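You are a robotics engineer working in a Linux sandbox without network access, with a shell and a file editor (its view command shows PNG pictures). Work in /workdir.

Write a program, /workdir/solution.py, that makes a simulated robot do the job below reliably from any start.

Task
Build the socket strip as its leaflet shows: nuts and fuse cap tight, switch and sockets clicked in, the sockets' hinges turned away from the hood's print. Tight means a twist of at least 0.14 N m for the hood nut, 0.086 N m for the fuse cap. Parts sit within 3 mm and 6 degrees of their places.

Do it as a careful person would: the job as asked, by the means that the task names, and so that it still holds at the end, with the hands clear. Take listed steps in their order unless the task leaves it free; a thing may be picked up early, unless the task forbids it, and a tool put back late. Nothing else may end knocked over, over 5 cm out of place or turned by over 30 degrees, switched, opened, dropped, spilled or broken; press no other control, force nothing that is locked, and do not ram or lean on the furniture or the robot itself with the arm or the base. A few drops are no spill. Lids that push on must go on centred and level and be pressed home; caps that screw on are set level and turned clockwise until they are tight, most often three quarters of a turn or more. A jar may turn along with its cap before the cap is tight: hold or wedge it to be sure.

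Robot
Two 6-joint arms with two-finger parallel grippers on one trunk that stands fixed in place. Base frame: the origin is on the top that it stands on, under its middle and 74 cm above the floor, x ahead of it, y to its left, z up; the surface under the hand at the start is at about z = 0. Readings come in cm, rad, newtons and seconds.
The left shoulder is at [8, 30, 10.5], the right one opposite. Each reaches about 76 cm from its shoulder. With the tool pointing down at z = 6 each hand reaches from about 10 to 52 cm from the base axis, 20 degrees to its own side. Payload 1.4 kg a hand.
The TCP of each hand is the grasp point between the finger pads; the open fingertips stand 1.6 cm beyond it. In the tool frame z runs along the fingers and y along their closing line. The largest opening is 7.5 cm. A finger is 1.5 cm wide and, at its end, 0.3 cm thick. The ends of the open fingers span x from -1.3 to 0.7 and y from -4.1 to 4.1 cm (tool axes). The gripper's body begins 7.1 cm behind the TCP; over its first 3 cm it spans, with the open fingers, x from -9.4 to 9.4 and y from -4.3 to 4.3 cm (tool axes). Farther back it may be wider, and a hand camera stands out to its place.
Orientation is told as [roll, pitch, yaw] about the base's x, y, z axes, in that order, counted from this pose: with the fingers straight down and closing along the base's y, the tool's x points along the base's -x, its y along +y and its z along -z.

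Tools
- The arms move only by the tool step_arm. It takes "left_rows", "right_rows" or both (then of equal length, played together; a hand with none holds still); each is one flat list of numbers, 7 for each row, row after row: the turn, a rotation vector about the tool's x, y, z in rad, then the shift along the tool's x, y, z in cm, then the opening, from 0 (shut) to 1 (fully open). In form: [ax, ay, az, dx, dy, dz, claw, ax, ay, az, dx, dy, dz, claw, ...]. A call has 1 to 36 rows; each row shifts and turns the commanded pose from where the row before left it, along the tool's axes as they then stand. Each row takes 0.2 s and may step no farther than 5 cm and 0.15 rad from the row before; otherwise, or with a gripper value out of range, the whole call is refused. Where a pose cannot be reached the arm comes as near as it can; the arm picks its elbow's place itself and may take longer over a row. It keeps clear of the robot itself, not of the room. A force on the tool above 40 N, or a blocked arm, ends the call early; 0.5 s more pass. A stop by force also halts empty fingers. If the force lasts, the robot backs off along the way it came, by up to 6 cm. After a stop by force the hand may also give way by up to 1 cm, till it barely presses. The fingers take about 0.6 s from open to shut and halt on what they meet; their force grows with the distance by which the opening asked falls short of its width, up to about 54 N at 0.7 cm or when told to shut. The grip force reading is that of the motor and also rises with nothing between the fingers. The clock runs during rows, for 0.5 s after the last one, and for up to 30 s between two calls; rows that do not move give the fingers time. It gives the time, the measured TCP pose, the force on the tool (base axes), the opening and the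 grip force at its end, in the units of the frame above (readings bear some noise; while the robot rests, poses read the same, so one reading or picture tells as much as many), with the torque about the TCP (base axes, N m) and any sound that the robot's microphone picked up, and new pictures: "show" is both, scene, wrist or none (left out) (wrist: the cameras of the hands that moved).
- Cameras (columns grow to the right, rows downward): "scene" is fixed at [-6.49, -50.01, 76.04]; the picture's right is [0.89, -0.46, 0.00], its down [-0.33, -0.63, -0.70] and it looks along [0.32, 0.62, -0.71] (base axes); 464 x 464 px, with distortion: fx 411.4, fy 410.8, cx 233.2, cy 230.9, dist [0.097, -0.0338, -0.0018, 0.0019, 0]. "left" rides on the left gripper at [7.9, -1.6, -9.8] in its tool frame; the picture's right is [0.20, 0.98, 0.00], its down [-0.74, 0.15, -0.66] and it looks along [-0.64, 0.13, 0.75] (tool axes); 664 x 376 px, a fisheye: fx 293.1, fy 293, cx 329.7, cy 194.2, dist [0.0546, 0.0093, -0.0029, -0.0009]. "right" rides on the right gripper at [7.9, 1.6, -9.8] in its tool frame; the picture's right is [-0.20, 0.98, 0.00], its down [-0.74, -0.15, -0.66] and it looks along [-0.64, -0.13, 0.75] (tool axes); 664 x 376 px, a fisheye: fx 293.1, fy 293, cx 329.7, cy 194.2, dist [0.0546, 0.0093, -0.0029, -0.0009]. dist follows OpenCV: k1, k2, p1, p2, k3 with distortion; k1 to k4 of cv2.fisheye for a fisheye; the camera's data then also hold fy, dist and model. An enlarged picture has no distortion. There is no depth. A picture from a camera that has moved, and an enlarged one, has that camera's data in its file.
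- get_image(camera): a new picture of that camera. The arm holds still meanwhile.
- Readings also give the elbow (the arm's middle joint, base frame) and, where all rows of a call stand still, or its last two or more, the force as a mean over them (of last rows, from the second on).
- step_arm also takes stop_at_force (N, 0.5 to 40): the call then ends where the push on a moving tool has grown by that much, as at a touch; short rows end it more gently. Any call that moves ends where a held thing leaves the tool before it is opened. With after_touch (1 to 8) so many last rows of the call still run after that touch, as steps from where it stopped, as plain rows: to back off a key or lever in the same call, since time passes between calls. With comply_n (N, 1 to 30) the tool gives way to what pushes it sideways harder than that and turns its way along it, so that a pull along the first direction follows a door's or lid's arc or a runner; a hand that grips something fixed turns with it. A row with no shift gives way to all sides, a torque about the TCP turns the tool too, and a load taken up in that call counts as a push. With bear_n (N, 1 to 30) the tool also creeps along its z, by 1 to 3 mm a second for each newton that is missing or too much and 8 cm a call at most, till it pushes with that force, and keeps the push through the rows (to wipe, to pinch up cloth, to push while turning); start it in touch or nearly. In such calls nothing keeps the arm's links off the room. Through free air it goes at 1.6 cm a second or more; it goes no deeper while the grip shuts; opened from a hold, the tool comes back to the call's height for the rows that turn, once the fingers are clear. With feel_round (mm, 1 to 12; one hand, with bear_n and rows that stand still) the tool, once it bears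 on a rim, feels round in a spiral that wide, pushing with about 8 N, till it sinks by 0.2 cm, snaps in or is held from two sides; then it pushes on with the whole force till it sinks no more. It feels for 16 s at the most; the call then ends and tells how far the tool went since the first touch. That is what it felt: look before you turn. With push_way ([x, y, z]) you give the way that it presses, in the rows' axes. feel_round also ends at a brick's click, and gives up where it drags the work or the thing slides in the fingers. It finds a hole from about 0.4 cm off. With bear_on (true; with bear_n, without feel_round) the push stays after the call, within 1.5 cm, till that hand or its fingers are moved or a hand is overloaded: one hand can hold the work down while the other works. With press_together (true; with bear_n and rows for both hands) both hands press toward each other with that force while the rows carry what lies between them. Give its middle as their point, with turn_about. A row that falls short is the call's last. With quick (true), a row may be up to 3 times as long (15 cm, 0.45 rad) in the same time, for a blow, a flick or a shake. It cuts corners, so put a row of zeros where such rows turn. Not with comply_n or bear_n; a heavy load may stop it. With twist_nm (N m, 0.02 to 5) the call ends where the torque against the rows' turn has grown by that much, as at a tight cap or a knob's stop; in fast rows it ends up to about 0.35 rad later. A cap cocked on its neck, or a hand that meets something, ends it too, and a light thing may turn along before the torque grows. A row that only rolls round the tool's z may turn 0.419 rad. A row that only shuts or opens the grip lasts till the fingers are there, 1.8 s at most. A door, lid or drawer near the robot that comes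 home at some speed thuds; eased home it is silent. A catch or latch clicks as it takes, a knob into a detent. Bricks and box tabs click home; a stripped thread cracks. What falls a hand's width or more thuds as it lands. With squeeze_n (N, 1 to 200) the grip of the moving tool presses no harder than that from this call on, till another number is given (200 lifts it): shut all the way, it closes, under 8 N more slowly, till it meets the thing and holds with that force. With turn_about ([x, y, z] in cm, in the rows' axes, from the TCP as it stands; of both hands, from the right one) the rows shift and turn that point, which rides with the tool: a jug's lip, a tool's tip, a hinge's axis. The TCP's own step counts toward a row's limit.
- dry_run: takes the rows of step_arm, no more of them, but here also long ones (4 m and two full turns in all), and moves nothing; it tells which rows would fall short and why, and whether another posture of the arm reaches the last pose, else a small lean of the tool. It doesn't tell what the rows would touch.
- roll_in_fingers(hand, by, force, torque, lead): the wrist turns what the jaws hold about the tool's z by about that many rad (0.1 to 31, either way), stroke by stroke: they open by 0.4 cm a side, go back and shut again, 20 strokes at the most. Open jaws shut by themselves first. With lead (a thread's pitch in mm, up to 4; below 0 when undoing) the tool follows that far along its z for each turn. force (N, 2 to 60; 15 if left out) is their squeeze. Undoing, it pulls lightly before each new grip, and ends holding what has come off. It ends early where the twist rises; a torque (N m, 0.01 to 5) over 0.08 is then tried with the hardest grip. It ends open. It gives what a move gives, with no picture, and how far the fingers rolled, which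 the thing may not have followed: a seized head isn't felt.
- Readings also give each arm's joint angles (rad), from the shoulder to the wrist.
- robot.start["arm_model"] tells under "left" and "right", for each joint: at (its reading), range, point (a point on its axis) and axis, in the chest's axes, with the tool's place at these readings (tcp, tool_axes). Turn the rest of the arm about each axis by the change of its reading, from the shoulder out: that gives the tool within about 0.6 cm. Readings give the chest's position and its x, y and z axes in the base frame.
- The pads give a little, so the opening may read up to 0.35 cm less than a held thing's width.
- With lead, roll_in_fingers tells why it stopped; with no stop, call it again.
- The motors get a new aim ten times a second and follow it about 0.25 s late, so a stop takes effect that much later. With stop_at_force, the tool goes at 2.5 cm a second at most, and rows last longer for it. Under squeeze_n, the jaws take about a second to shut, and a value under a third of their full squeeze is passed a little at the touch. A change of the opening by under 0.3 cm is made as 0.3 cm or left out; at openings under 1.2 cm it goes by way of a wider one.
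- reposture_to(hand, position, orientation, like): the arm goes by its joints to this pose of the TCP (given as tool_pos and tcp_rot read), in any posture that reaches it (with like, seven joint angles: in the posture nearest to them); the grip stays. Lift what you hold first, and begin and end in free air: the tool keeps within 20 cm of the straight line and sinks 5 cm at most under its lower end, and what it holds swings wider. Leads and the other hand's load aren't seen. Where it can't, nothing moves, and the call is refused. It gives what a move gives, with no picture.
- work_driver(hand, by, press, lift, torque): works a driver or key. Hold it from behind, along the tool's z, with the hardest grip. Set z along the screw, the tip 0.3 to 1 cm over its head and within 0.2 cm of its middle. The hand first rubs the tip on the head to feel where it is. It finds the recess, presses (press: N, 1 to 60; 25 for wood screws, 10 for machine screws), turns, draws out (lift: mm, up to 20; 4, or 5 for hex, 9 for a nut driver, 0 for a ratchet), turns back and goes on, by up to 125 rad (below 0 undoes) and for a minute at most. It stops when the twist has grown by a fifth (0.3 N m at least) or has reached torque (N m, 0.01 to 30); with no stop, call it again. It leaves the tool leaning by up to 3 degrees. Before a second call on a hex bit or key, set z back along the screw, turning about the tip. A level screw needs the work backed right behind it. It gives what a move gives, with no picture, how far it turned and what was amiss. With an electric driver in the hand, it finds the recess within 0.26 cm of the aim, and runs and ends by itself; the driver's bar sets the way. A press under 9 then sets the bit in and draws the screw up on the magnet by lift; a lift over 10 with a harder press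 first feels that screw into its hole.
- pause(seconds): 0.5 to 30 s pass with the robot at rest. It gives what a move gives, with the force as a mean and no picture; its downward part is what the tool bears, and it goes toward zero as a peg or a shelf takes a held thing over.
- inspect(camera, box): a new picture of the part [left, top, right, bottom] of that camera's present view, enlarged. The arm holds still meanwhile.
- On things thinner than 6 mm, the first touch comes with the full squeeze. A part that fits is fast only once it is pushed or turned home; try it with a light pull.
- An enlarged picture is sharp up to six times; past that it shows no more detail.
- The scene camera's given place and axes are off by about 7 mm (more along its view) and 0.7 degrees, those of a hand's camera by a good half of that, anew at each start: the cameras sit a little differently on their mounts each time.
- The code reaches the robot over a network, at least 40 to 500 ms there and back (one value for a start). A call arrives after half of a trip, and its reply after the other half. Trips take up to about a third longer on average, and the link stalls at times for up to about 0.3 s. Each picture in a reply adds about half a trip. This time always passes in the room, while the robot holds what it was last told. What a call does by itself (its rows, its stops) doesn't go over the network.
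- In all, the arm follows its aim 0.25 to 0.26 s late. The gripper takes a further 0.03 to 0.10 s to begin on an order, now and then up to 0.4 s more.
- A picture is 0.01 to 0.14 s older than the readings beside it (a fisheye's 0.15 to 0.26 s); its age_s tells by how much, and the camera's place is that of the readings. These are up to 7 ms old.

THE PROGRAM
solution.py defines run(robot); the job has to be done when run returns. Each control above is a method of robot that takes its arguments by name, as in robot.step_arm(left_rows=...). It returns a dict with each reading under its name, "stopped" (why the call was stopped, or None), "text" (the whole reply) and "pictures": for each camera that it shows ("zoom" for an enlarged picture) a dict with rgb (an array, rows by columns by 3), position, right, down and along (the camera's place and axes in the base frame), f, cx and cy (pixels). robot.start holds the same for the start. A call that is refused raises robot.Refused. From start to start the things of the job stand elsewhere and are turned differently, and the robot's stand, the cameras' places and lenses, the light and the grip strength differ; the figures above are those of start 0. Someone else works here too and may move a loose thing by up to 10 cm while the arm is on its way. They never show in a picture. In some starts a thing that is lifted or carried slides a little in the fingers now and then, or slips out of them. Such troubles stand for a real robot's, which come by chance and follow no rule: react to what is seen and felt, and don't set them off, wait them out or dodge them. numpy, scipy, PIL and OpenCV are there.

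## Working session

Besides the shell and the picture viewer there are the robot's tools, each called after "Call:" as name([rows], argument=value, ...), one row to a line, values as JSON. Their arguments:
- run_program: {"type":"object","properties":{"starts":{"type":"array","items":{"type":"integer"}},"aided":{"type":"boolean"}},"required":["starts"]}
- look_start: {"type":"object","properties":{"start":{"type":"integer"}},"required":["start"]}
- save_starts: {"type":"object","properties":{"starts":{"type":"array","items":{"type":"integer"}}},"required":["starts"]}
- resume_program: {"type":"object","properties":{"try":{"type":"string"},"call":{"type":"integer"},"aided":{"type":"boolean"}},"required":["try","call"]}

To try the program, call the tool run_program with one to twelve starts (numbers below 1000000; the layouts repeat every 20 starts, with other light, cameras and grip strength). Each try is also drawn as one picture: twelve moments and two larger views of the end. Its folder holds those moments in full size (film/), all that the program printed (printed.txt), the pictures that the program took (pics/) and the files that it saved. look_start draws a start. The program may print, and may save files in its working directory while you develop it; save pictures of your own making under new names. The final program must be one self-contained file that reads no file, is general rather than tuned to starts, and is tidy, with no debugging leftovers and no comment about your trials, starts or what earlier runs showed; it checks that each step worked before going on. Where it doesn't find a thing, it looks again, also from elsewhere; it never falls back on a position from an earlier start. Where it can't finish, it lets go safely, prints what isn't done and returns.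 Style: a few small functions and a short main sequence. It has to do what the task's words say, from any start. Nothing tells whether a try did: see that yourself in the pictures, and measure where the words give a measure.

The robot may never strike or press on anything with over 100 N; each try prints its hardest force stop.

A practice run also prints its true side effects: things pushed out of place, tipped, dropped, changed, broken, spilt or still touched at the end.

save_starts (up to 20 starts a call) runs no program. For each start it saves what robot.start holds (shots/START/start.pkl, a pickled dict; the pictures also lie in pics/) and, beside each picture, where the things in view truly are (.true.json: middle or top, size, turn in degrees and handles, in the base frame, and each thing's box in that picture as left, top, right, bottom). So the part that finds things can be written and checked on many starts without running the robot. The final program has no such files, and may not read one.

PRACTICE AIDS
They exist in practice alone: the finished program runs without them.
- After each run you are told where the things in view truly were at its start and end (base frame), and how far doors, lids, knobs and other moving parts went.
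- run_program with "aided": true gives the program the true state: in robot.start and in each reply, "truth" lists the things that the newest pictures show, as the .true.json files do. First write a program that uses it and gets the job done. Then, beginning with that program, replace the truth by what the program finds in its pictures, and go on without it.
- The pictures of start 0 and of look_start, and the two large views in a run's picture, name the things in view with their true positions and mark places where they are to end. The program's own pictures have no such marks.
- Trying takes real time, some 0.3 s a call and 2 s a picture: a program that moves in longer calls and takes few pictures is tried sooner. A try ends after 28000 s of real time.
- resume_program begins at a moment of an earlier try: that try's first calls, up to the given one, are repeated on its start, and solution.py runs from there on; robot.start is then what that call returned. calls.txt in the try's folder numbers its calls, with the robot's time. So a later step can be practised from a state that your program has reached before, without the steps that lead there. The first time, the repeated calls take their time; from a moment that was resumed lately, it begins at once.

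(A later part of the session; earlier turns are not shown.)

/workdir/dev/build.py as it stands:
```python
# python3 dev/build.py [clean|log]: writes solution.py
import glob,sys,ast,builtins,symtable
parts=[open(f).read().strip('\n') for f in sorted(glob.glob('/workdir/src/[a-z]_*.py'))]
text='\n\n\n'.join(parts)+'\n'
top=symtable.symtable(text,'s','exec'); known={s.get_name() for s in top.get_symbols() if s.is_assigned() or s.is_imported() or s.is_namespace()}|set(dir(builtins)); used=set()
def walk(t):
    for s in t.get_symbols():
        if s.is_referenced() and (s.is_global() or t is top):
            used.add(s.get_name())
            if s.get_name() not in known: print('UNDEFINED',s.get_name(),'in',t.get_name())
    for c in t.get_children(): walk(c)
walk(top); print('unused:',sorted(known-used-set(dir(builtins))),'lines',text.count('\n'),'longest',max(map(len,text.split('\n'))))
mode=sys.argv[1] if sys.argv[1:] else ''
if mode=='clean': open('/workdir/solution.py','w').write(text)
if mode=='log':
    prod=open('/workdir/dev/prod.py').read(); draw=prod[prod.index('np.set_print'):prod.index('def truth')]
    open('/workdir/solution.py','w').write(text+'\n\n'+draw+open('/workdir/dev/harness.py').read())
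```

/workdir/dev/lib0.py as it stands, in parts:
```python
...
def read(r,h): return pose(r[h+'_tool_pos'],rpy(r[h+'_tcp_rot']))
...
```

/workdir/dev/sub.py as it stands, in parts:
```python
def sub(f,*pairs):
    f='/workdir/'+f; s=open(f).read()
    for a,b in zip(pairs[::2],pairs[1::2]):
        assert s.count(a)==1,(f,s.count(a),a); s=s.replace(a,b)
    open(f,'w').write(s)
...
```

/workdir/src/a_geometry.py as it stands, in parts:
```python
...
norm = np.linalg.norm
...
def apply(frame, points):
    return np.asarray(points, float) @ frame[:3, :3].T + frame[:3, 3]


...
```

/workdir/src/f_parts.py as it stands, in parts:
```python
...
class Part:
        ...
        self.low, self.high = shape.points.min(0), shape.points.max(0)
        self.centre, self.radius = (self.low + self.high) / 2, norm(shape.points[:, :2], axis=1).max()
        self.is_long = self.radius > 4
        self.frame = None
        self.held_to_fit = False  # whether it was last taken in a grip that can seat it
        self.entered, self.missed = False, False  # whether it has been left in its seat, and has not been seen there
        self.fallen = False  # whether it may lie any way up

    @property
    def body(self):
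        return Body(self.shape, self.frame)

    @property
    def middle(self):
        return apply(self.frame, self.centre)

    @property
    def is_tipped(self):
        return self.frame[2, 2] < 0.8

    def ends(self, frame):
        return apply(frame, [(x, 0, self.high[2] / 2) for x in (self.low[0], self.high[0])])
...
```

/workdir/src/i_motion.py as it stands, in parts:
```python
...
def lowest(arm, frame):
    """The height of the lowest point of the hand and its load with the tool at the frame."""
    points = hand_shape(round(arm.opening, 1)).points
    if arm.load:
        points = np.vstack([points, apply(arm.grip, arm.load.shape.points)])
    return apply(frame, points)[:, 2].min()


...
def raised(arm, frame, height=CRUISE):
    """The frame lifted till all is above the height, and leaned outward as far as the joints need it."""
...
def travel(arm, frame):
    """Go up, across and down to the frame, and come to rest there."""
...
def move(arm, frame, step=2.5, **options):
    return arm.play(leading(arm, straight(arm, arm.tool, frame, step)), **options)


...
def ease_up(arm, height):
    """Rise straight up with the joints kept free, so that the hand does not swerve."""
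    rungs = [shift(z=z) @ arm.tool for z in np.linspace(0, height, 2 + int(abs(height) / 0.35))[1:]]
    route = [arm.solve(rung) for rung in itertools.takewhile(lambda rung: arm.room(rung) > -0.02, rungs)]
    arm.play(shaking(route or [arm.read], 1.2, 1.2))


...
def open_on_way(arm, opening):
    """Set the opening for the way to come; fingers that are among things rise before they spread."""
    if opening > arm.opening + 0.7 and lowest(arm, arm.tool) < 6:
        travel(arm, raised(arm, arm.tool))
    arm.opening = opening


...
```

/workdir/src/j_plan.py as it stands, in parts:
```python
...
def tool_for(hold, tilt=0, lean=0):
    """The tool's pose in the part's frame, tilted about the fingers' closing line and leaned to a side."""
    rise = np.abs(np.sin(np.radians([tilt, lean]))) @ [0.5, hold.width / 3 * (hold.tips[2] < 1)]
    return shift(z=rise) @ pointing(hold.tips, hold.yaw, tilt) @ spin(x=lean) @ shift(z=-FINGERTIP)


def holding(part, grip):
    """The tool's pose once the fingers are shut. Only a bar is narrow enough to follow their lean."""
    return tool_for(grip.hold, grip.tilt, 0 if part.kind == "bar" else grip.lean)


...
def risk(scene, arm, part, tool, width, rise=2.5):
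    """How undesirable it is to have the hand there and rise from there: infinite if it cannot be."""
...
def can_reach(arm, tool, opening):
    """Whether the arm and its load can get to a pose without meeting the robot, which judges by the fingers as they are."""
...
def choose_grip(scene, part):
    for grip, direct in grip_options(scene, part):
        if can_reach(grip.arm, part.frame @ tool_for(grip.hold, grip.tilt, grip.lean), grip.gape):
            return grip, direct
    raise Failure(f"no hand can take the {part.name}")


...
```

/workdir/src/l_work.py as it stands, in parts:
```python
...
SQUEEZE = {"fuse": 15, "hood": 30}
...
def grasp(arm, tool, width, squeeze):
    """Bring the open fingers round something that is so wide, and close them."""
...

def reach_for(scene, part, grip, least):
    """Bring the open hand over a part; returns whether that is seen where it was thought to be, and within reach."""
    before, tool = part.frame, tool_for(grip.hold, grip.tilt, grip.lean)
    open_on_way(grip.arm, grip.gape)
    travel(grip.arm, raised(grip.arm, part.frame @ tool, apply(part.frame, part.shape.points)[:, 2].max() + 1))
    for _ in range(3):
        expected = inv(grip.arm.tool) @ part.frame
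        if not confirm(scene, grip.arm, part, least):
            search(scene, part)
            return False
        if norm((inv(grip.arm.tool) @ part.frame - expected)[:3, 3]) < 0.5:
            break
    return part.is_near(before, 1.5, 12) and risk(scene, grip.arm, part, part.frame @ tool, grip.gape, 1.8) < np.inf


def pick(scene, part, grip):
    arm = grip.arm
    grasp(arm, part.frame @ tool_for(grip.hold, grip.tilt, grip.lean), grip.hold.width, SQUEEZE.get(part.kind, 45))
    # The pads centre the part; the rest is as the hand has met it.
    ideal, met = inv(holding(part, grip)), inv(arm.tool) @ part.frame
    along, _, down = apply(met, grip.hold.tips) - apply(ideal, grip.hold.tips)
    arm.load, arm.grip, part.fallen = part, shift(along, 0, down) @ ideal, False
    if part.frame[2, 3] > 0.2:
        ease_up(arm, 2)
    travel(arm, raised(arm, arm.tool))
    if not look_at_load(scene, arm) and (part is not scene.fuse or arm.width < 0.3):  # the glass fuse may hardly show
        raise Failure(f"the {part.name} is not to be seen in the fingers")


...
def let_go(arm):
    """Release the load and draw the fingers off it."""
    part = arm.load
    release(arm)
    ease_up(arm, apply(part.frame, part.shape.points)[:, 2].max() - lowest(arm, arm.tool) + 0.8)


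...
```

```bash
cd /workdir; export OMP_NUM_THREADS=1; python3 - <<'E'
exec(open('/workdir/dev/sub.py').read())
sub('src/l_work.py','''def reach_for(scene, part, grip, least):
    """Bring the open hand over a part; returns whether that is seen where it was thought to be, and within reach."""
    before, tool = part.frame, tool_for(grip.hold, grip.tilt, grip.lean)
    open_on_way(grip.arm, grip.gape)
    travel(grip.arm, raised(grip.arm, part.frame @ tool, apply(part.frame, part.shape.points)[:, 2].max() + 1))
''','''def poised(part, grip):
    """The pose just over a part from which the hand goes down to its grip."""
    return raised(grip.arm, gripping(part, grip), part.top + 1)


def reach_for(scene, part, grip, least):
    """Bring the open hand over a part; returns whether that is seen where it was thought to be, and within reach."""
    before = part.frame
    open_on_way(grip.arm, grip.gape)
    travel(grip.arm, poised(part, grip))
''','risk(scene, grip.arm, part, part.frame @ tool, grip.gape, 1.8)','risk(scene, grip.arm, part, gripping(part, grip), grip.gape, 1.8)',
'''    grasp(arm, part.frame @ tool_for(grip.hold, grip.tilt, grip.lean), grip.hold.width, SQUEEZE.get(part.kind, 45))
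''','''    if norm((arm.tool - poised(part, grip))[:2, 3]) > 0.5:
        move(arm, poised(part, grip))
    grasp(arm, gripping(part, grip), grip.hold.width, SQUEEZE.get(part.kind, 45))
''','''ease_up(arm, apply(part.frame, part.shape.points)[:, 2].max() - lowest(arm, arm.tool) + 0.8)''','''ease_up(arm, part.top - lowest(arm, arm.tool) + 0.8)''')
sub('src/f_parts.py','''    @property
    def is_tipped(self):''','''    @property
    def top(self):
        return apply(self.frame, self.shape.points)[:, 2].max()

    @property
    def is_tipped(self):''')
sub('src/j_plan.py','''def holding(part, grip):''','''def gripping(part, grip):
    """The tool's pose for taking the part where it is."""
    return part.frame @ tool_for(grip.hold, grip.tilt, grip.lean)


def holding(part, grip):''','can_reach(grip.arm, part.frame @ tool_for(grip.hold, grip.tilt, grip.lean), grip.gape)','can_reach(grip.arm, gripping(part, grip), grip.gape)')
E
python3 dev/build.py; python3 dev/mock.py 7 2>&1 | tail -2; cat src/g_top.py src/d_vision.py
```

```text
UNDEFINED self in top
unused: ['_', 'run'] lines 2145 longest 130
1346.599999999998 {'step': 494, 'inspect': 98, 'dry': 35}
# ---------------------------------------------------------------- spotting parts by colour, as seen from above

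GRID = 3  # points per cm
# The colour by which each part is spotted, and the height at which it shows.
SIGNS = {"base": (FLOOR, 0.4), "hood": (WHITE, 3.6), "strip": (WHITE, 3.9), "socket": (NAVY, 3.1),
         "switch": (RED, 2.4), "block": (ORANGE, 1.3), "cap": (YELLOW, 1.3), "holder": (WOOD, 1.2),
         "gland": (BLACK, 1.5), "nut": (BLACK, 1), "fuse": (GLASS, 0.5),
         **{f"{name} bar": (colour, 0.6) for name, (_, colour) in LANES.items()}}


def tones(colours):
    """Two hues, which shadows leave alone, and the brightness of colours."""
    return np.log(np.asarray(colours, np.float32) + 8) @ np.float32([[1, 0, 1 / 3], [-1, -1, 1 / 3], [0, 1, 1 / 3]])


def level_grid(low, high, z):
    return np.stack(np.meshgrid(*[np.arange(a, b, 1 / GRID) for a, b in zip(low, high)], z), -1)[:, :, 0]


def visibility(picture, points):
    """How well a picture shows each point of a grid: best from right above, not at all behind the hand."""
    way = points - picture.eye
    free = cv2.remap(picture.free, picture.pixels(points).astype(np.float32), None, cv2.INTER_NEAREST)
    return free * (way @ picture.frame[:3, 2] > 1) * (way[..., 2] / norm(way, axis=2)) ** 4


def clarity(picture, part, frame):
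    """How well a picture would show the part at the frame; above 0.1 only with both its ends in view."""
    return (visibility(picture, part.ends(frame)[None]).min()
            + 0.1 * visibility(picture, apply(frame, part.shape.points)[None]).mean())


def likeness(pictures, points, colour):
    """How much each point of a grid has the colour, from 0 to 1."""
    key, total, weights = tones(colour), 0, 1e-4
    tolerance = np.r_[[0.025 + 0.46 * norm((key - tones(MAT))[:2])] * 2, 0.8]
    for picture in pictures:
        seen = cv2.remap(picture.tones, picture.pixels(points).astype(np.float32), None, cv2.INTER_LINEAR)
        weight = visibility(picture, points) ** 2
        total, weights = total + weight * np.exp(-np.square((seen - key) / tolerance).sum(2)), weights + weight
    return np.float32(total / weights)


def within(part, frame, points, margin):
    """Which points lie over or under a part that is at the frame."""
    local = apply(inv(frame), points)[..., :2]
    return ((local > part.low[:2] - margin) & (local < part.high[:2] + margin)).all(-1)


def stencil(patch, yaw):
    """A filter that counts for the footprint of a patch of points at the yaw, and against the ring round it."""
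    half = int((norm(patch[:, :2], axis=1).max() + 2) * GRID)
    inside = np.zeros((2 * half + 1,) * 2, np.uint8)
    corners = apply(spin(z=yaw), patch)[:, :2] * GRID + half
    cv2.fillConvexPoly(inside, cv2.convexHull(np.int32(corners * 16)), 1, shift=4)
    away = cv2.distanceTransform(1 - inside, cv2.DIST_L2, 3) / GRID
    ring = (away > 0.7) & (away < 1.8)
    return np.float32(inside / inside.sum() - ring / ring.sum())


def likely_places(pictures, part, middle, reach, others):
    """The few places within reach of the middle that look most like the part: a score and frames to try for each."""
    colour, height = SIGNS[part.name]
    patch = np.vstack([solid.points for solid in part.shape.solids if solid.colour == colour])
    centre = (patch.min(0) + patch.max(0)) / 2 * [1, 1, 0]
    points = level_grid(middle - reach - part.radius, middle + reach + part.radius, height)
    field = likeness(pictures, points, colour)
    for other in others:
        field[within(other, other.frame, points, 0.1)] = 0
    yaws, step = (np.arange(0, 180, 3), 180) if part.is_long else ([0, 45, 90, 135], 30)
    scores = np.array([cv2.filter2D(field, -1, stencil(patch - centre, yaw), borderType=cv2.BORDER_CONSTANT) for yaw in yaws])
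    best = scores.max(0) * (np.abs(points[..., :2] - middle) < reach).all(2)
    places, least = [], max(0.4 * best.max(), 0.08)
    while len(places) < 8 and best.max() > least:
        at = np.unravel_index(best.argmax(), best.shape)
        place = shift(*points[at][:2]) @ spin(z=yaws[scores[:, at[0], at[1]].argmax()])
        places.append((best[at], [place @ spin(z=turn) @ shift(*-centre) for turn in range(0, part.symmetry or 1, step)]))
        best[within(part, place @ shift(*-centre), points, 1)] = 0
    return places
# ---------------------------------------------------------------- fitting shapes to pictures

Body = namedtuple("Body", "shape frame blind", defaults=[False])
Outline = namedtuple("Outline", "points normals contrast")
Fit = namedtuple("Fit", "frame quality count info")
# Shares of a shape's edges, lengthwise and across, that a picture bears out.
FAINT, FAIR, GOOD, SURE = 0.18, 0.25, 0.35, 0.45
VIVID = np.float32(2.5 * np.eye(3) - 0.5)  # hue counts for more than brightness, which shadows change


def vivid(colours):
    """Colours on a scale on which edges keep most of their size in shadow."""
    return 185 * np.log(np.float32(colours) + 60) @ VIVID


class Picture:
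    """An enlarged picture with its pinhole camera."""

    def __init__(self, data, frame):
        self.frame, self.rgb = frame, data["rgb"]
        self.f, self.centre = data["f"], np.array([data["cx"], data["cy"]])
        self.size = np.array(self.rgb.shape[1::-1])

    @property
    def eye(self):
        return self.frame[:3, 3]

    def pixels(self, points):
        seen = apply(inv(self.frame), points)
        return self.centre + self.f * seen[..., :2] / np.maximum(seen[..., 2:], 0.5)

    def rays(self, pixels):
        flat = (pixels - self.centre) / self.f
        return np.c_[flat, np.ones(len(flat))] @ self.frame[:3, :3].T

    def bounds(self, body):
        pixels = self.pixels(apply(body.frame, body.shape.points))
        return np.clip(pixels.min(0) - 20, 0, self.size), np.clip(pixels.max(0) + 20, 0, self.size)

    def holds(self, pixels, margin=4):
        return ((pixels > margin) & (pixels < self.size - 1 - margin)).all(-1)

    @functools.lru_cache(6)
    def gradients(self, step=1):
        """Colour steps across and down the picture shrunk by step, in grey levels of a sharp edge."""
        gain = np.float32(130 / np.clip(np.median(self.rgb), 70, 190))
        smooth = cv2.GaussianBlur(vivid(gain * self.rgb), (0, 0), 0.9 * step)[::step, ::step]
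        return [cv2.Sobel(smooth, -1, *way, scale=0.42) for way in ((1, 0), (0, 1))]

    def steps(self, edges, pixels):
        """The colour step of the expected kind across each outline point, for each of a row of pixels."""
        across, down = (cv2.remap(g, np.float32(pixels), None, cv2.INTER_LINEAR) for g in self.gradients())
        steps = across * edges.normals[:, None, :1] + down * edges.normals[:, None, 1:]
        return np.einsum("nsc,nc->ns", steps, edges.contrast / norm(edges.contrast, axis=1, keepdims=True))


def outline(picture, body, others, spacing=5.0, limit=900):
    """Points on a body's visible edges, with the colour step that is expected across each."""
    shape, frame = body.shape, body.frame
    ends = shape.drawn_edges(apply(inv(frame), picture.eye))
    tips = picture.pixels(apply(frame, shape.points[ends]))
    length = np.minimum(norm(tips[:, 1] - tips[:, 0], axis=1), 2500)
    total = np.r_[0, np.cumsum(length)]
    marks = np.arange(spacing / 2, total[-1], spacing)
    edge = np.searchsorted(total, marks) - 1
    ends, along = ends[edge], (marks - total[edge]) / length[edge]
    run = shape.points[ends[:, 1]] - shape.points[ends[:, 0]]
    points = shape.points[ends[:, 0]] + along[:, None] * run
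    pixels = picture.pixels(apply(frame, points))
    depth = apply(inv(picture.frame) @ frame, points)[:, 2]
    keep = np.flatnonzero(picture.holds(pixels) & (depth > 2))
    if len(keep) > 2 * limit:
        keep = keep[np.linspace(0, len(keep) - 1, 2 * limit).astype(int)]
    run, points, pixels, depth = (a[keep] for a in (run, points, pixels, depth))
    normals = (picture.pixels(apply(frame, points + 1e-3 * run)) - pixels)[:, ::-1] * [1, -1]
    normals /= norm(normals, axis=1, keepdims=True) + 1e-12
    rays = picture.rays(np.vstack([pixels, pixels - 1.5 * normals, pixels + 1.5 * normals]))
    nearest, colour = np.full(len(rays), 1e5), np.tile(np.array(MAT, float), (len(rays), 1))
    for each in [body, *others]:
        met, shade = each.shape.cast(each.frame, picture.eye, rays)
        colour[met < nearest] = np.nan if each.blind else shade[met < nearest]
        nearest = np.minimum(nearest, met)
    _, before, after = vivid(colour).reshape(3, -1, 3)
    contrast = np.nan_to_num(after - before)
    seen = (nearest[:len(points)] > depth - 0.04) & (norm(contrast, axis=1) > 24)
    return Outline(*(a[seen] for a in (points, normals, contrast)))


def importance(edges):
    return np.minimum(norm(edges.contrast, axis=1) / 150, 1)


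def agreement(step, expected):
    """How well a measured colour step bears out an edge of the expected size, from 0 to 1."""
    return np.tanh(np.maximum(step, 0) / (10 + 0.25 * expected)) ** 2


def edge_offsets(picture, frame, edges, reach):
    """Offsets and strengths of the matching colour steps across each outline point."""
    offsets = np.arange(-reach - 1, reach + 2, dtype=float)
    pixels = picture.pixels(apply(frame, edges.points))
    profile = picture.steps(edges, pixels[:, None] + offsets[:, None] * edges.normals[:, None])
    low, mid, high = profile[:, :-2], profile[:, 1:-1], profile[:, 2:]
    peak = (mid > low) & (mid >= high)
    fine = np.where(peak, 0.5 * (low - high) / np.minimum(low - 2 * mid + high, -1e-6), 0)
    return offsets[1:-1] + fine, peak * agreement(mid, norm(edges.contrast, axis=1, keepdims=True))


def edge_rates(picture, frame, edges):
    """Pixels that each outline point moves across its edge for a twist of the body in its own frame."""
    relative = inv(picture.frame) @ frame
    seen = apply(relative, edges.points)
    inward = -(edges.normals * seen[:, :2]).sum(1) / seen[:, 2]
    pull = (np.c_[edges.normals, inward] * picture.f / seen[:, 2:]) @ relative[:3, :3]
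    return np.c_[pull, np.cross(edges.points, pull)]


def bearings(edges, rates):
    """How much each outline point tells of the body's place along each of its axes."""
    return importance(edges) * (rates[:, :3].T / norm(rates[:, :3], axis=1)) ** 2


def nearest_edges(offsets, strength, moved_by, width):
    """For each outline point, the way to the edge that most likely is its own, and the trust in it."""
    gaps = offsets - moved_by[:, None]
    weight = strength * np.exp(-0.5 * (gaps / width) ** 2)
    total = weight.sum(1)
    return (weight * gaps).sum(1) / (total + 1e-9), total / (total + 0.25)


def best(fits):
    return max(fits, key=lambda fit: fit.quality)


def leeway(shifts, turns):
    """The covariance of a pose that may be off by so many cm and degrees along and about its axes."""
    return np.diag(np.r_[np.ones(3) * shifts, np.ones(3) * np.radians(turns)] ** 2)


def refine(picture, body, others, prior, spread, reaches=(12, 6, 3)):
    """Fit a body to the picture's edges; spread is the covariance of its pose about the prior."""
    frame, stiffness = body.frame, inv(spread)
    for reach in reaches:
        edges = outline(picture, body._replace(frame=frame), others)
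        if len(edges.points) < 8:
            return Fit(frame, 0.0, 0, stiffness)
        offsets, strength = edge_offsets(picture, frame, edges, reach)
        rates, step = edge_rates(picture, frame, edges), np.zeros(6)
        drift = twist(inv(prior) @ frame)
        for width in np.geomspace(0.6 * reach, max(0.2 * reach, 0.8), 6):
            gaps, trust = nearest_edges(offsets, strength, rates @ step, width)
            weight = trust * importance(edges) / (8 * (0.3 + 0.2 * width) ** 2)
            info = rates.T @ (weight[:, None] * rates) + stiffness
            step += np.linalg.solve(info, rates.T @ (weight * gaps) - stiffness @ (drift + step))
        frame = frame @ pose(step[:3], step[3:])
    slack = np.clip(0.03 * picture.f / norm(frame[:3, 3] - picture.eye), 1.6, 3)
    near = np.exp(-0.5 * ((offsets - (rates @ step)[:, None]) / slack) ** 2)
    weights = bearings(edges, rates)[:2]
    return Fit(frame, min(weights @ (strength * near).max(1) / (weights.sum(1) + 0.5)), len(near), info)


def scan(picture, body, others, axis, reach):
    """The best shift of a body along one of its axes, by up to reach cm."""
    edges, ways = outline(picture, body, others), np.outer(np.linspace(-reach, reach, int(80 * reach) + 1), np.eye(3)[axis])
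    if len(edges.points) < 8:
        return shift()
    steps = picture.steps(edges, picture.pixels(apply(body.frame, edges.points[:, None] + ways)))
    weights = bearings(edges, edge_rates(picture, body.frame, edges))[axis]
    return shift(*ways[np.argmax(weights @ agreement(steps, norm(edges.contrast, axis=1, keepdims=True)))])


def slide(picture, body, others, reach, step=3):
    """The frame that the best shift across the picture, by up to reach cm, gives a body."""
    edges = outline(picture, body, others, spacing=2.0 * step, limit=200)
    if len(edges.points) < 8:
        return body.frame
    points = apply(body.frame, edges.points)
    depth = np.median(apply(inv(picture.frame), points)[:, 2])
    span = int(reach * picture.f / depth / step) + 1
    field = np.pad(np.dstack(picture.gradients(step)), ((span, span + 1), (span, span + 1), (0, 0)))
    size = norm(edges.contrast, axis=1)
    weight = importance(edges)
    probes = (edges.normals[:, :, None] * (edges.contrast / size[:, None])[:, None]).reshape(-1, 6)
    score = np.zeros((2 * span + 1,) * 2, np.float32)
    corners = np.round(picture.pixels(points) / step).astype(int)
    for (u, v), probe, expected, w in zip(corners, probes.astype(np.float32), size, weight):
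        score += w * agreement(field[v:v + 2 * span + 1, u:u + 2 * span + 1] @ probe, np.float32(expected))
    v, u = np.unravel_index(score.argmax(), score.shape)
    way = picture.frame[:3, :2] @ (np.array([u, v]) - span) * step * depth / picture.f
    return shift(*way) @ body.frame
```

```bash
cd /workdir; sed -n 1,75p dev/harness.py | cut -c1-220
```

```text
# dev helpers for runs: exec after prod.py
import re,pickle,time,traceback,sys
KIND={'strip base':'base','brown bus bar':'brown bar','green bus bar':'green bar','blue bus bar':'blue bar','terminal block':'block','strip gland':'gland','strip hood':'hood','cartridge fuse':'fuse','hood nut':'nut','sna
def part_frame(t):
    n=KIND[t['name']]; F=shift(*t['centre'][:2])@spin(z=t['yaw'])
    if n=='gland': F=F@spin(z=90)@shift(x=1.31)
    if n=='fuse': F=F@shift(z=.4)
    return F
def aided(scene,things):
    for t in things:
        if t['name'] in KIND:
            for p in scene.parts:
                if p.name==KIND[t['name']] and p.frame is None:
                    p.frame=part_frame(t); scene.calibration.forget(p,.3,3)
                    if p.kind=='fuse': scene.holder.frame=flat(p.frame); scene.calibration.forget(scene.holder,.3,3)
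                    break
    x,y=scene.strip.frame[:2,3]
    if scene.workplace is None: scene.set_workplace(shift(49.6,6.3) if x<28 else shift(54.8,11.5 if y<17 else 21.5 if y<25 else 31.5))
    scene.spots=[(x+a,y+b,0) for b,w in((28,1),(10,-1),(-8,1),(-26,-1)) for a in(-18,-2,14)[::w]]
def _pack(r):
    r=dict(r); r['pictures']={k:dict(v,rgb=cv2.imencode('.png',v['rgb'],[16,1])[1]) for k,v in (r.get('pictures') or {}).items()}; return r
def _unpack(r):
    for v in r['pictures'].values(): v['rgb']=cv2.imdecode(v['rgb'],1)
    return r
def heard(text): return [l for l in text.split('\n') if l.strip() and not re.match(r'(t|left_[\w ]+|right_[\w ]+|chest \w+|truth|(left|right) joints allow.*):',l)]
LIMIT,FAILS=2400,8
class Abort(BaseException): pass
class Tap:
    """wraps the robot: counts and logs calls"""
    def __init__(s,robot,first=0,quiet=False):
        s.robot=robot; s.start=robot.start; s.Refused=robot.Refused; s.n=first; s.t=s.t0=robot.start.get('t',0); s.failures=0; s.truth=None; s.quiet=quiet
        s.f=open('trace.txt','w'); s.log=open('/dev/null' if quiet else 'log.pkl','wb'); pickle.dump(_pack(robot.start),s.log)
        global TAP; TAP=s
    def __getattr__(s,name):
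        f=getattr(s.robot,name)
        def call(**k):
            if s.t-s.t0>LIMIT or s.failures>FAILS: raise Abort
            try: r=f(**k)
            except s.Refused as e:
                s.n+=1; pickle.dump((s.n,name,k,str(e)),s.log); s.say('REFUSED',name,e); res('REFUSED',name,str(e)[:200]); raise
            s.truth=r.get('truth') or s.truth; s.n+=1; s.t=r.get('t',s.t)
            if not s.quiet: pickle.dump((s.n,name,k,_pack(r)),s.log); s.log.flush()
            if name not in('inspect','get_image'):
                h='left' if 'left_rows' in k or k.get('hand')=='left' else 'right'
                o={a:(len(b)//7 if 'rows' in a else b) for a,b in k.items() if a not in('position','orientation')}
                s.say(name,o,'t',r.get('t'),r.get(h+'_tool_pos'),'F',r.get(h+'_ft_force'),'w',r.get(h+'_gripper_width'),' | '.join(heard(r['text']))[:400])
                if name=='step_arm' and (r['stopped'] and 'twist' not in r['stopped'] or 'sound' in r['text'] or 'out of reach' in r['text']): res('   !',' | '.join(heard(r['text']))[:200])
            return r
        return call
    def say(s,*a): print(f'[{s.n}]',*a,file=s.f,flush=True)
TAP=None
def res(*a):
    if TAP: print(f'[{TAP.n} {TAP.t:.0f}s]',*a,file=open('res.txt','a')); TAP.say('RES',*a)
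def vec(F):
    e=twist(F); return '(%+.0f %+.0f %+.0f|%+.1f %+.1f %+.1f)'%(*e[:3]*100,*np.degrees(e[3:]))
def at(F): return 'None' if F is None else '(%.1f %.1f %.1f|%.0f)'%(*F[:3,3],heading(F))
def state(scene):
    P=scene.parts; C=scene.calibration
    return dict(start=scene.first,arms=[{k:(P.index(v) if k=='load' and v else v) for k,v in a.__dict__.items() if k not in('robot','chain','lens','partner')} for a in scene.arms],
        frames=[p.frame for p in P],seats=[p.seat for p in P],seated=[P.index(p) for p in scene.seated],spread=C.spread.copy(),last=[C.last[a] for a in scene.arms],
        station=scene.workplace,spots=scene.spots,extra={k:v for k,v in scene.__dict__.items() if isinstance(v,(int,float,np.ndarray))})
def checkpoint(scene,name=''):
    if not TAP.quiet: pickle.dump(state(scene),open(f'state{TAP.n}.pkl','wb'))
    res('==== CHECKPOINT',name)
def restore(robot,st):
    now=robot.start; robot.start=st['start']; scene=Scene(robot); P=scene.parts
    for a,d,l in zip(scene.arms,st['arms'],st['last']):
        a.__dict__.update(d); a.load=P[d['load']] if d['load'] is not None else None; scene.calibration.last[a]=l
    for p,s in zip(P,st['seats']): p.seat=s
    for i in st['seated']:
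        if P[i].kind=='fuse': P[i].shape=fuse_shape((70,70,70),(128,128,128))
        scene.seat(P[i])
    for p,f in zip(P,st['frames']): p.frame=f
    scene.calibration.spread=st['spread']; scene.set_workplace(st['station']); scene.spots=st['spots']; scene.__dict__.update(st['extra'])
    return scene
```

```bash
cd /workdir; cat src/b_solids.py src/c_shapes.py
```

```text
# ---------------------------------------------------------------- solid models

Solid = namedtuple("Solid", "points colour hole", defaults=[False])


def box(xs, ys, zs, colour):
    return Solid(np.array(list(itertools.product(xs, ys, zs)), float), colour)


def lathe(profile, colour, at=(0, 0), sides=28):
    """The solid that (radius, height) pairs sweep round an upright axis."""
    angles = np.arange(sides) * 2 * np.pi / sides
    return Solid(np.array([(at[0] + r * np.cos(a), at[1] + r * np.sin(a), z)
                           for r, z in profile for a in angles]), colour)


def disc(radius, zs, colour, at=(0, 0), sides=28):
    return lathe([(radius, z) for z in zs], colour, at, sides)


def moved(frame, solid):
    return solid._replace(points=apply(frame, solid.points))


def hole(solid):
    return solid._replace(hole=True)


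def both(value):
    return -value, value


class Shape:
    """Convex solids with their edges and a ray caster. A hole is cut out of the solids before it."""

    def __init__(self, solids):
        self.solids = solids
        self.points = np.vstack([solid.points for solid in solids])
        planes, owner, edges, first = [], [], [], 0
        for index, solid in enumerate(solids):
            hull = ConvexHull(solid.points)
            faces = hull.equations
            same = (faces[:, :3] @ faces[:, :3].T > 1 - 1e-7).argmax(1)
            kept, face = np.unique(same, return_inverse=True)
            for i, neighbours in enumerate(hull.neighbors):
                for corner, j in enumerate(neighbours):
                    if face[i] < face[j]:
                        ends = first + np.delete(hull.simplices[i], corner)
                        edges.append([*ends, len(planes) + face[i], len(planes) + face[j]])
            planes += list(faces[kept])
            owner += [index] * len(kept)
            first += len(solid.points)
        self.planes, self.owner, self.edges = np.array(planes), np.array(owner), np.array(edges)
        self.starts = np.searchsorted(self.owner, np.arange(len(solids)))
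        self.holes = np.array([solid.hole for solid in solids])
        self.colours = np.array([solid.colour for solid in solids], float)

    def cast(self, frame, eye, rays):
        """Depth and shaded colour that each ray from the eye meets, the shape being at frame."""
        eye, rays = apply(inv(frame), eye), (rays @ frame[:3, :3]).astype(np.float32)
        rate = rays @ self.planes[:, :3].T.astype(np.float32)
        rate[rate == 0] = 1e-9
        depth = -(self.planes @ np.r_[eye, 1]).astype(np.float32) / rate
        enter = np.maximum.reduceat(np.where(rate < 0, depth, 0), self.starts, axis=1)
        leave = np.minimum.reduceat(np.where(rate > 0, depth, 1e6), self.starts, axis=1)
        met, wall = enter.copy(), np.tile(np.arange(len(self.solids)), (len(rays), 1))
        for h in np.flatnonzero(self.holes):
            inside = (met[:, :h] > enter[:, [h]] - 1e-3) & (met[:, :h] < leave[:, [h]])
            met[:, :h], wall[:, :h] = np.where(inside, leave[:, [h]], met[:, :h]), np.where(inside, h, wall[:, :h])
        met[(met > leave - 1e-3) | self.holes] = 1e6
        rows, nearest = np.arange(len(rays)), met.argmin(1)
        met, wall = met[rows, nearest], wall[rows, nearest]
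        face = np.where(self.owner == wall[:, None], np.abs(depth - met[:, None]), 1e9).argmin(1)
        upward = np.clip(self.planes[face, :3] @ frame[2, :3], 0, 1)
        return met, self.colours[wall] * (0.62 + 0.38 * upward[:, None])

    def drawn_edges(self, eye):
        """Point numbers of the edges that are creases or outlines for an eye in the shape's frame."""
        one, other = self.planes[self.edges[:, 2]], self.planes[self.edges[:, 3]]
        sees_one, sees_other = one @ np.r_[eye, 1] > 0, other @ np.r_[eye, 1] > 0
        crease = (one[:, :3] * other[:, :3]).sum(1) < 0.8
        return self.edges[(sees_one != sees_other) | (crease & sees_one), :2]

    def distance(self, points):
        """About how far each point, in the shape's frame, is outside it."""
        heights = np.maximum.reduceat(points @ self.planes[:, :3].T + self.planes[:, 3], self.starts, axis=1)
        return heights[:, ~self.holes].min(1)

    def wire(self):
        """Points along the edges."""
        ends = self.points[self.edges[:, :2]]
        points = [ends[:, 0] + share * (ends[:, 1] - ends[:, 0]) for share in np.linspace(0, 1, 7)]
        return np.unique(np.vstack(points).round(2), axis=0)

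    def gap(self, points, most):
        """The least distance of any of the points, if it is under the most."""
        near = ((points > self.points.min(0) - most) & (points < self.points.max(0) + most)).all(1)
        return self.distance(points[near]).min(initial=most)
# ---------------------------------------------------------------- the shapes of the kit (cm)
# The strip's x runs from the gland's end to the sockets' end; the hood's print is on its -y side.

MAT, GREY, FLOOR = (122, 134, 124), (110, 114, 117), (90, 94, 97)
BLACK, WHITE, STEEL, DARK = (46, 46, 46), (208, 206, 197), (290, 290, 285), (52, 51, 48)
BROWN, GREEN, BLUE, NAVY = (112, 68, 42), (54, 126, 54), (50, 74, 155), (46, 58, 147)
BRASS, ORANGE, RED, YELLOW = (190, 145, 50), (225, 110, 52), (198, 46, 38), (218, 175, 38)
WOOD, GLASS, NICKEL, SHADE = (155, 118, 76), (260, 245, 215), (190, 186, 180), (10, 10, 10)

STUDS, TUBE, SWITCH_X, SOCKET_XS = (-13.0, 14.0), -9.4, -6.2, (-1.4, 4.2, 9.8)
LANES = {"brown": (-2, BROWN), "green": (0, GREEN), "blue": (2, BLUE)}


def base_shape():
    solids = [box((-16.1, 16.05), both(3.25), (0.05, 0.3), FLOOR), box((15.85, 16.15), both(3.35), (0, 0.9), GREY),
              disc(0.7, (0.3, 5.03), BLACK, (TUBE, 0)), disc(0.36, (5.02, 5.032), SHADE, (TUBE, 0), 20)]
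    for side in (-1, 1):
        solids += [box(xs, np.multiply(side, ys), zs, GREY) for xs, ys, zs in [
            (both(16.15), (3.05, 3.35), (0, 0.9)), ((-16.15, -15.85), (1.4, 3.35), (0, 0.9)),
            ((-15.38, -14.62), (1.35, 1.55), (0.3, 2.1)), ((-15.38, -15.19), (1, 1.55), (0.3, 2.1)),
            ((-14.81, -14.62), (1, 1.55), (0.3, 2.1)), ((-7.32, -5.08), (1.95, 2.12), (0.3, 0.8))]]
        solids.append(box((SWITCH_X + 0.95 * side, SWITCH_X + 1.12 * side), both(2.12), (0.3, 0.8), GREY))
    for x in STUDS:
        solids += [disc(0.6, (0.3, 3.78), GREY, (x, 0), 20),
                   lathe([(0.25, 3.78), (0.25, 5.65), (0.12, 5.8)], STEEL, (x, 0), 14)]
    for y, colour in LANES.values():
        solids.append(box((-1, 9.4), (y - 0.3, y + 0.3), (0.29, 0.303), colour))
        for end, wall, mouth in ((-3.81, -3.64, -2.4), (12.21, 12.04, 10.8)):
            solids.append(box((end, wall), (y - 0.52, y + 0.52), (0.3, 0.88), GREY))
            solids += [box((end, mouth), (y + 0.35 * side, y + 0.52 * side), (0.3, 0.88), GREY) for side in (-1, 1)]
    return Shape(solids)


def hood_shape():
    plate = (3.6, 3.8)
    holes = [disc(0.315, plate, NICKEL, (x, 0), 16) for x in STUDS]
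    holes += [disc(1.84, plate, NICKEL, (x, 0), 40) for x in SOCKET_XS]
    holes += [disc(0.75, plate, NICKEL, (TUBE, 0), 24), box((-15.8, -15.5), both(0.99), (0, 2.2), NICKEL),
              box((SWITCH_X - 1.04, SWITCH_X + 1.04), both(1.435), plate, NICKEL)]
    return Shape([box(both(15.5), both(2.7), (0.1, 3.602), (60, 62, 58)),
                  box(both(15.8), both(3), (0, 3.8), WHITE), *map(hole, holes)])


def bar_shape(colour):
    clips = [box((x - 0.38, x + 0.38), both(0.18), (1.1, 1.38), BRASS) for x in (-5.6, 0, 5.6)]
    return Shape([box(both(7.8), both(0.295), (0, 1.1), colour), box(both(7.4), both(0.05), (1.1, 1.25), BRASS), *clips])


def block_shape():
    screws = [lathe([(0.257, 1.47), (0.18, 1.49)], WHITE, (x, y), 12) for x in both(0.4) for y in (-1.21, 0, 1.21)]
    return Shape([box(both(0.893), both(1.895), (0, 1.47), ORANGE), *screws])


def gland_shape():
    turned = [disc(0.89, (0.13, 0.85), BLACK), moved(spin(z=30), disc(1.385, (0.85, 1.75), BLACK, sides=6)),
              lathe([(1.134, 1.75), (1.02, 2.37), (0.63, 2.75)], BLACK)]
    return Shape([box(both(0.13), both(1.29), (0, 2.4), BLACK),
                  *(moved(shift(z=1.2) @ spin(y=-90), solid) for solid in turned)])


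def nut_shape():
    head = lathe([(0.98, 0.23), (1.085, 0.34), (1.085, 1.14), (1.025, 1.2)], BLACK)
    return Shape([head, disc(0.5, (0, 0.23), BLACK, sides=12), disc(0.275, (1.19, 1.202), SHADE, sides=16)])


def cap_shape():
    return Shape([disc(0.97, (0, 1.6), YELLOW)])


def fuse_shape(side=NICKEL, top=DARK):
    """Its metal ends mirror what is round them."""
    pieces = [(0.305, (0.62, 2.58), GLASS), (0.318, (0, 0.62), NICKEL), (0.318, (2.58, 3.19), side), (0.318, (3.19, 3.2), top)]
    return Shape([disc(*piece, sides=16) for piece in pieces])


def holder_shape():
    return Shape([box(both(1.78), both(1.78), (0, 1.38), WOOD)])


def switch_shape():
    rocker = [Solid(np.array([(x, y, z) for x in both(0.895) for y, z in ((0, 2), (end, 2), (0, 2.42), (end, top))]), RED)
              for end, top in ((-1.2, 2.43), (1.2, 2.66))]
    return Shape([box(both(0.975), both(1.39), (0, 1.78), BLACK), box(both(1.25), both(1.65), (1.78, 2), BLACK), *rocker])


def socket_shape():
    """The lid's hinge is on the +y side."""
    corners = [disc(0.49, (2.33, 2.65), NAVY, (x, y), 12).points for x in both(2.01) for y in both(2.01)]
    return Shape([Solid(np.vstack(corners), NAVY), disc(1.79, (1, 2.33), BLACK),
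                  lathe([(2.175, 2.65), (2.175, 3.6), (1.85, 3.73)], NAVY, sides=36),
                  box(both(0.79), (2.03, 2.63), (3.27, 3.63), NAVY), box(both(0.81), (-2.68, -1.9), (3.28, 3.43), NAVY),
                  *(box((0.89 * side, 1.11 * side), (2, 2.62), (2.65, 3.57), NAVY) for side in (-1, 1)),
                  *(hole(disc(0.2, (2.33, 2.65), NAVY, (x, y), 10)) for x in both(1.9) for y in both(1.9))])


def board(x, ys, z):
    """A leaflet that leans back by 30 degrees from its lower edge."""
    return Solid(np.array([(x + dx, y, z + dz) for y in ys for dx, dz in ((0, 0), (17.3, 0), (17.3, 30))]), WHITE)


def workplace_shapes():
    """The leaflet on its foot, the middle of whose front is the origin, and what stands to the left and right."""
    solids = [box((0, 20), both(21.6), (0, 2.8), WOOD), board(-0.5, both(21), 2.8),
              board(-11.3, (36.8, 80), 0), box((-38.5, -24.5), (36, 49.5), (0, 4), YELLOW),
              box((-35, -7), (-60, -35), (0, 2.5), GREY), box((0, 20), (-80, -44), (0, 9), WOOD)]
    return [Shape([solid]) for solid in solids]


def mount_shapes():
    """The robot's pole and the plates under its arms."""
    return [Shape([disc(4.9, (0, 8), DARK, sides=12), disc(2.5, (8, 50), DARK, sides=8)]),
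            *(Shape([box((2.4, 9.4), (y - 10, y + 10), (0, 0.4), DARK)]) for y in both(30))]


# The space round the pole and the arms' feet that the robot keeps its hands out of.
TRUNK = Shape([disc(2.1, (0, 60), DARK, sides=12), disc(6, (0, 7), DARK, sides=16),
               *(disc(7, (0, 14.8), DARK, (6, y), 16) for y in both(30)),
               *(box((2.1, 10.3), (y - 11.3, y + 11.3), (0, 7.2), DARK) for y in both(30))])

FINGERTIP = 1.6
FINGER = [(FINGERTIP, 0.5, -0.45, 0, 0.33), (-0.825, 0.44, -2.68, 0.055, 0.76), (-5, 0.65, -6.65, 0.39, 2.24)]


@functools.lru_cache(None)
def finger_shape(width):
    """Both fingers in the tool's frame; FINGER lists cuts as z, front x, back x, inner y and outer y."""
    return Shape([Solid(np.array([(x, side * (width / 2 + y), z) for z, front, back, inner, outer in cuts
                                  for x, y in ((front, inner), (front, outer), (back, inner), (back, inner + 0.25))]), DARK)
                  for side in (-1, 1) for cuts in (FINGER[:2], FINGER[1:])])


@functools.lru_cache(None)
def hand_shape(width):
    """The fingers with the gripper's body and camera."""
    fingers = finger_shape(width).solids
    roots = [solid.points[solid.points[:, 2] < -4] for solid in fingers]
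    neck = Solid(np.vstack([*roots, box((-9.4, 1), both(4.3), [-7.1], DARK).points]), DARK)
    return Shape([*fingers, neck, box((-9.4, 10.5), both(4.3), (-12, -7.1), DARK)])
```

```bash
cd /workdir; export OMP_NUM_THREADS=1; python3 - <<'E'
p='src/a_geometry.py'; s=open(p).read()
open(p,'w').write('''"""Build the socket strip in the order of its leaflet.

The hand cameras find the parts by fitting solid models to their pictures, which also calibrates the arms.
Each part is then fetched, felt into its seat and fastened, and is checked by sight, twist or sound.
"""

'''+s)
E
sed -i "s/if s.is_referenced() and (s.is_global() or t is top)/if s.get_name()!='self' and s.is_referenced() and (s.is_global() or t is top)/" dev/build.py
python3 dev/build.py log; cp solution.py dev/old/solution051.py; cp -r src dev/old/src051
```

```text
unused: ['_', 'run'] lines 2151 longest 130
```

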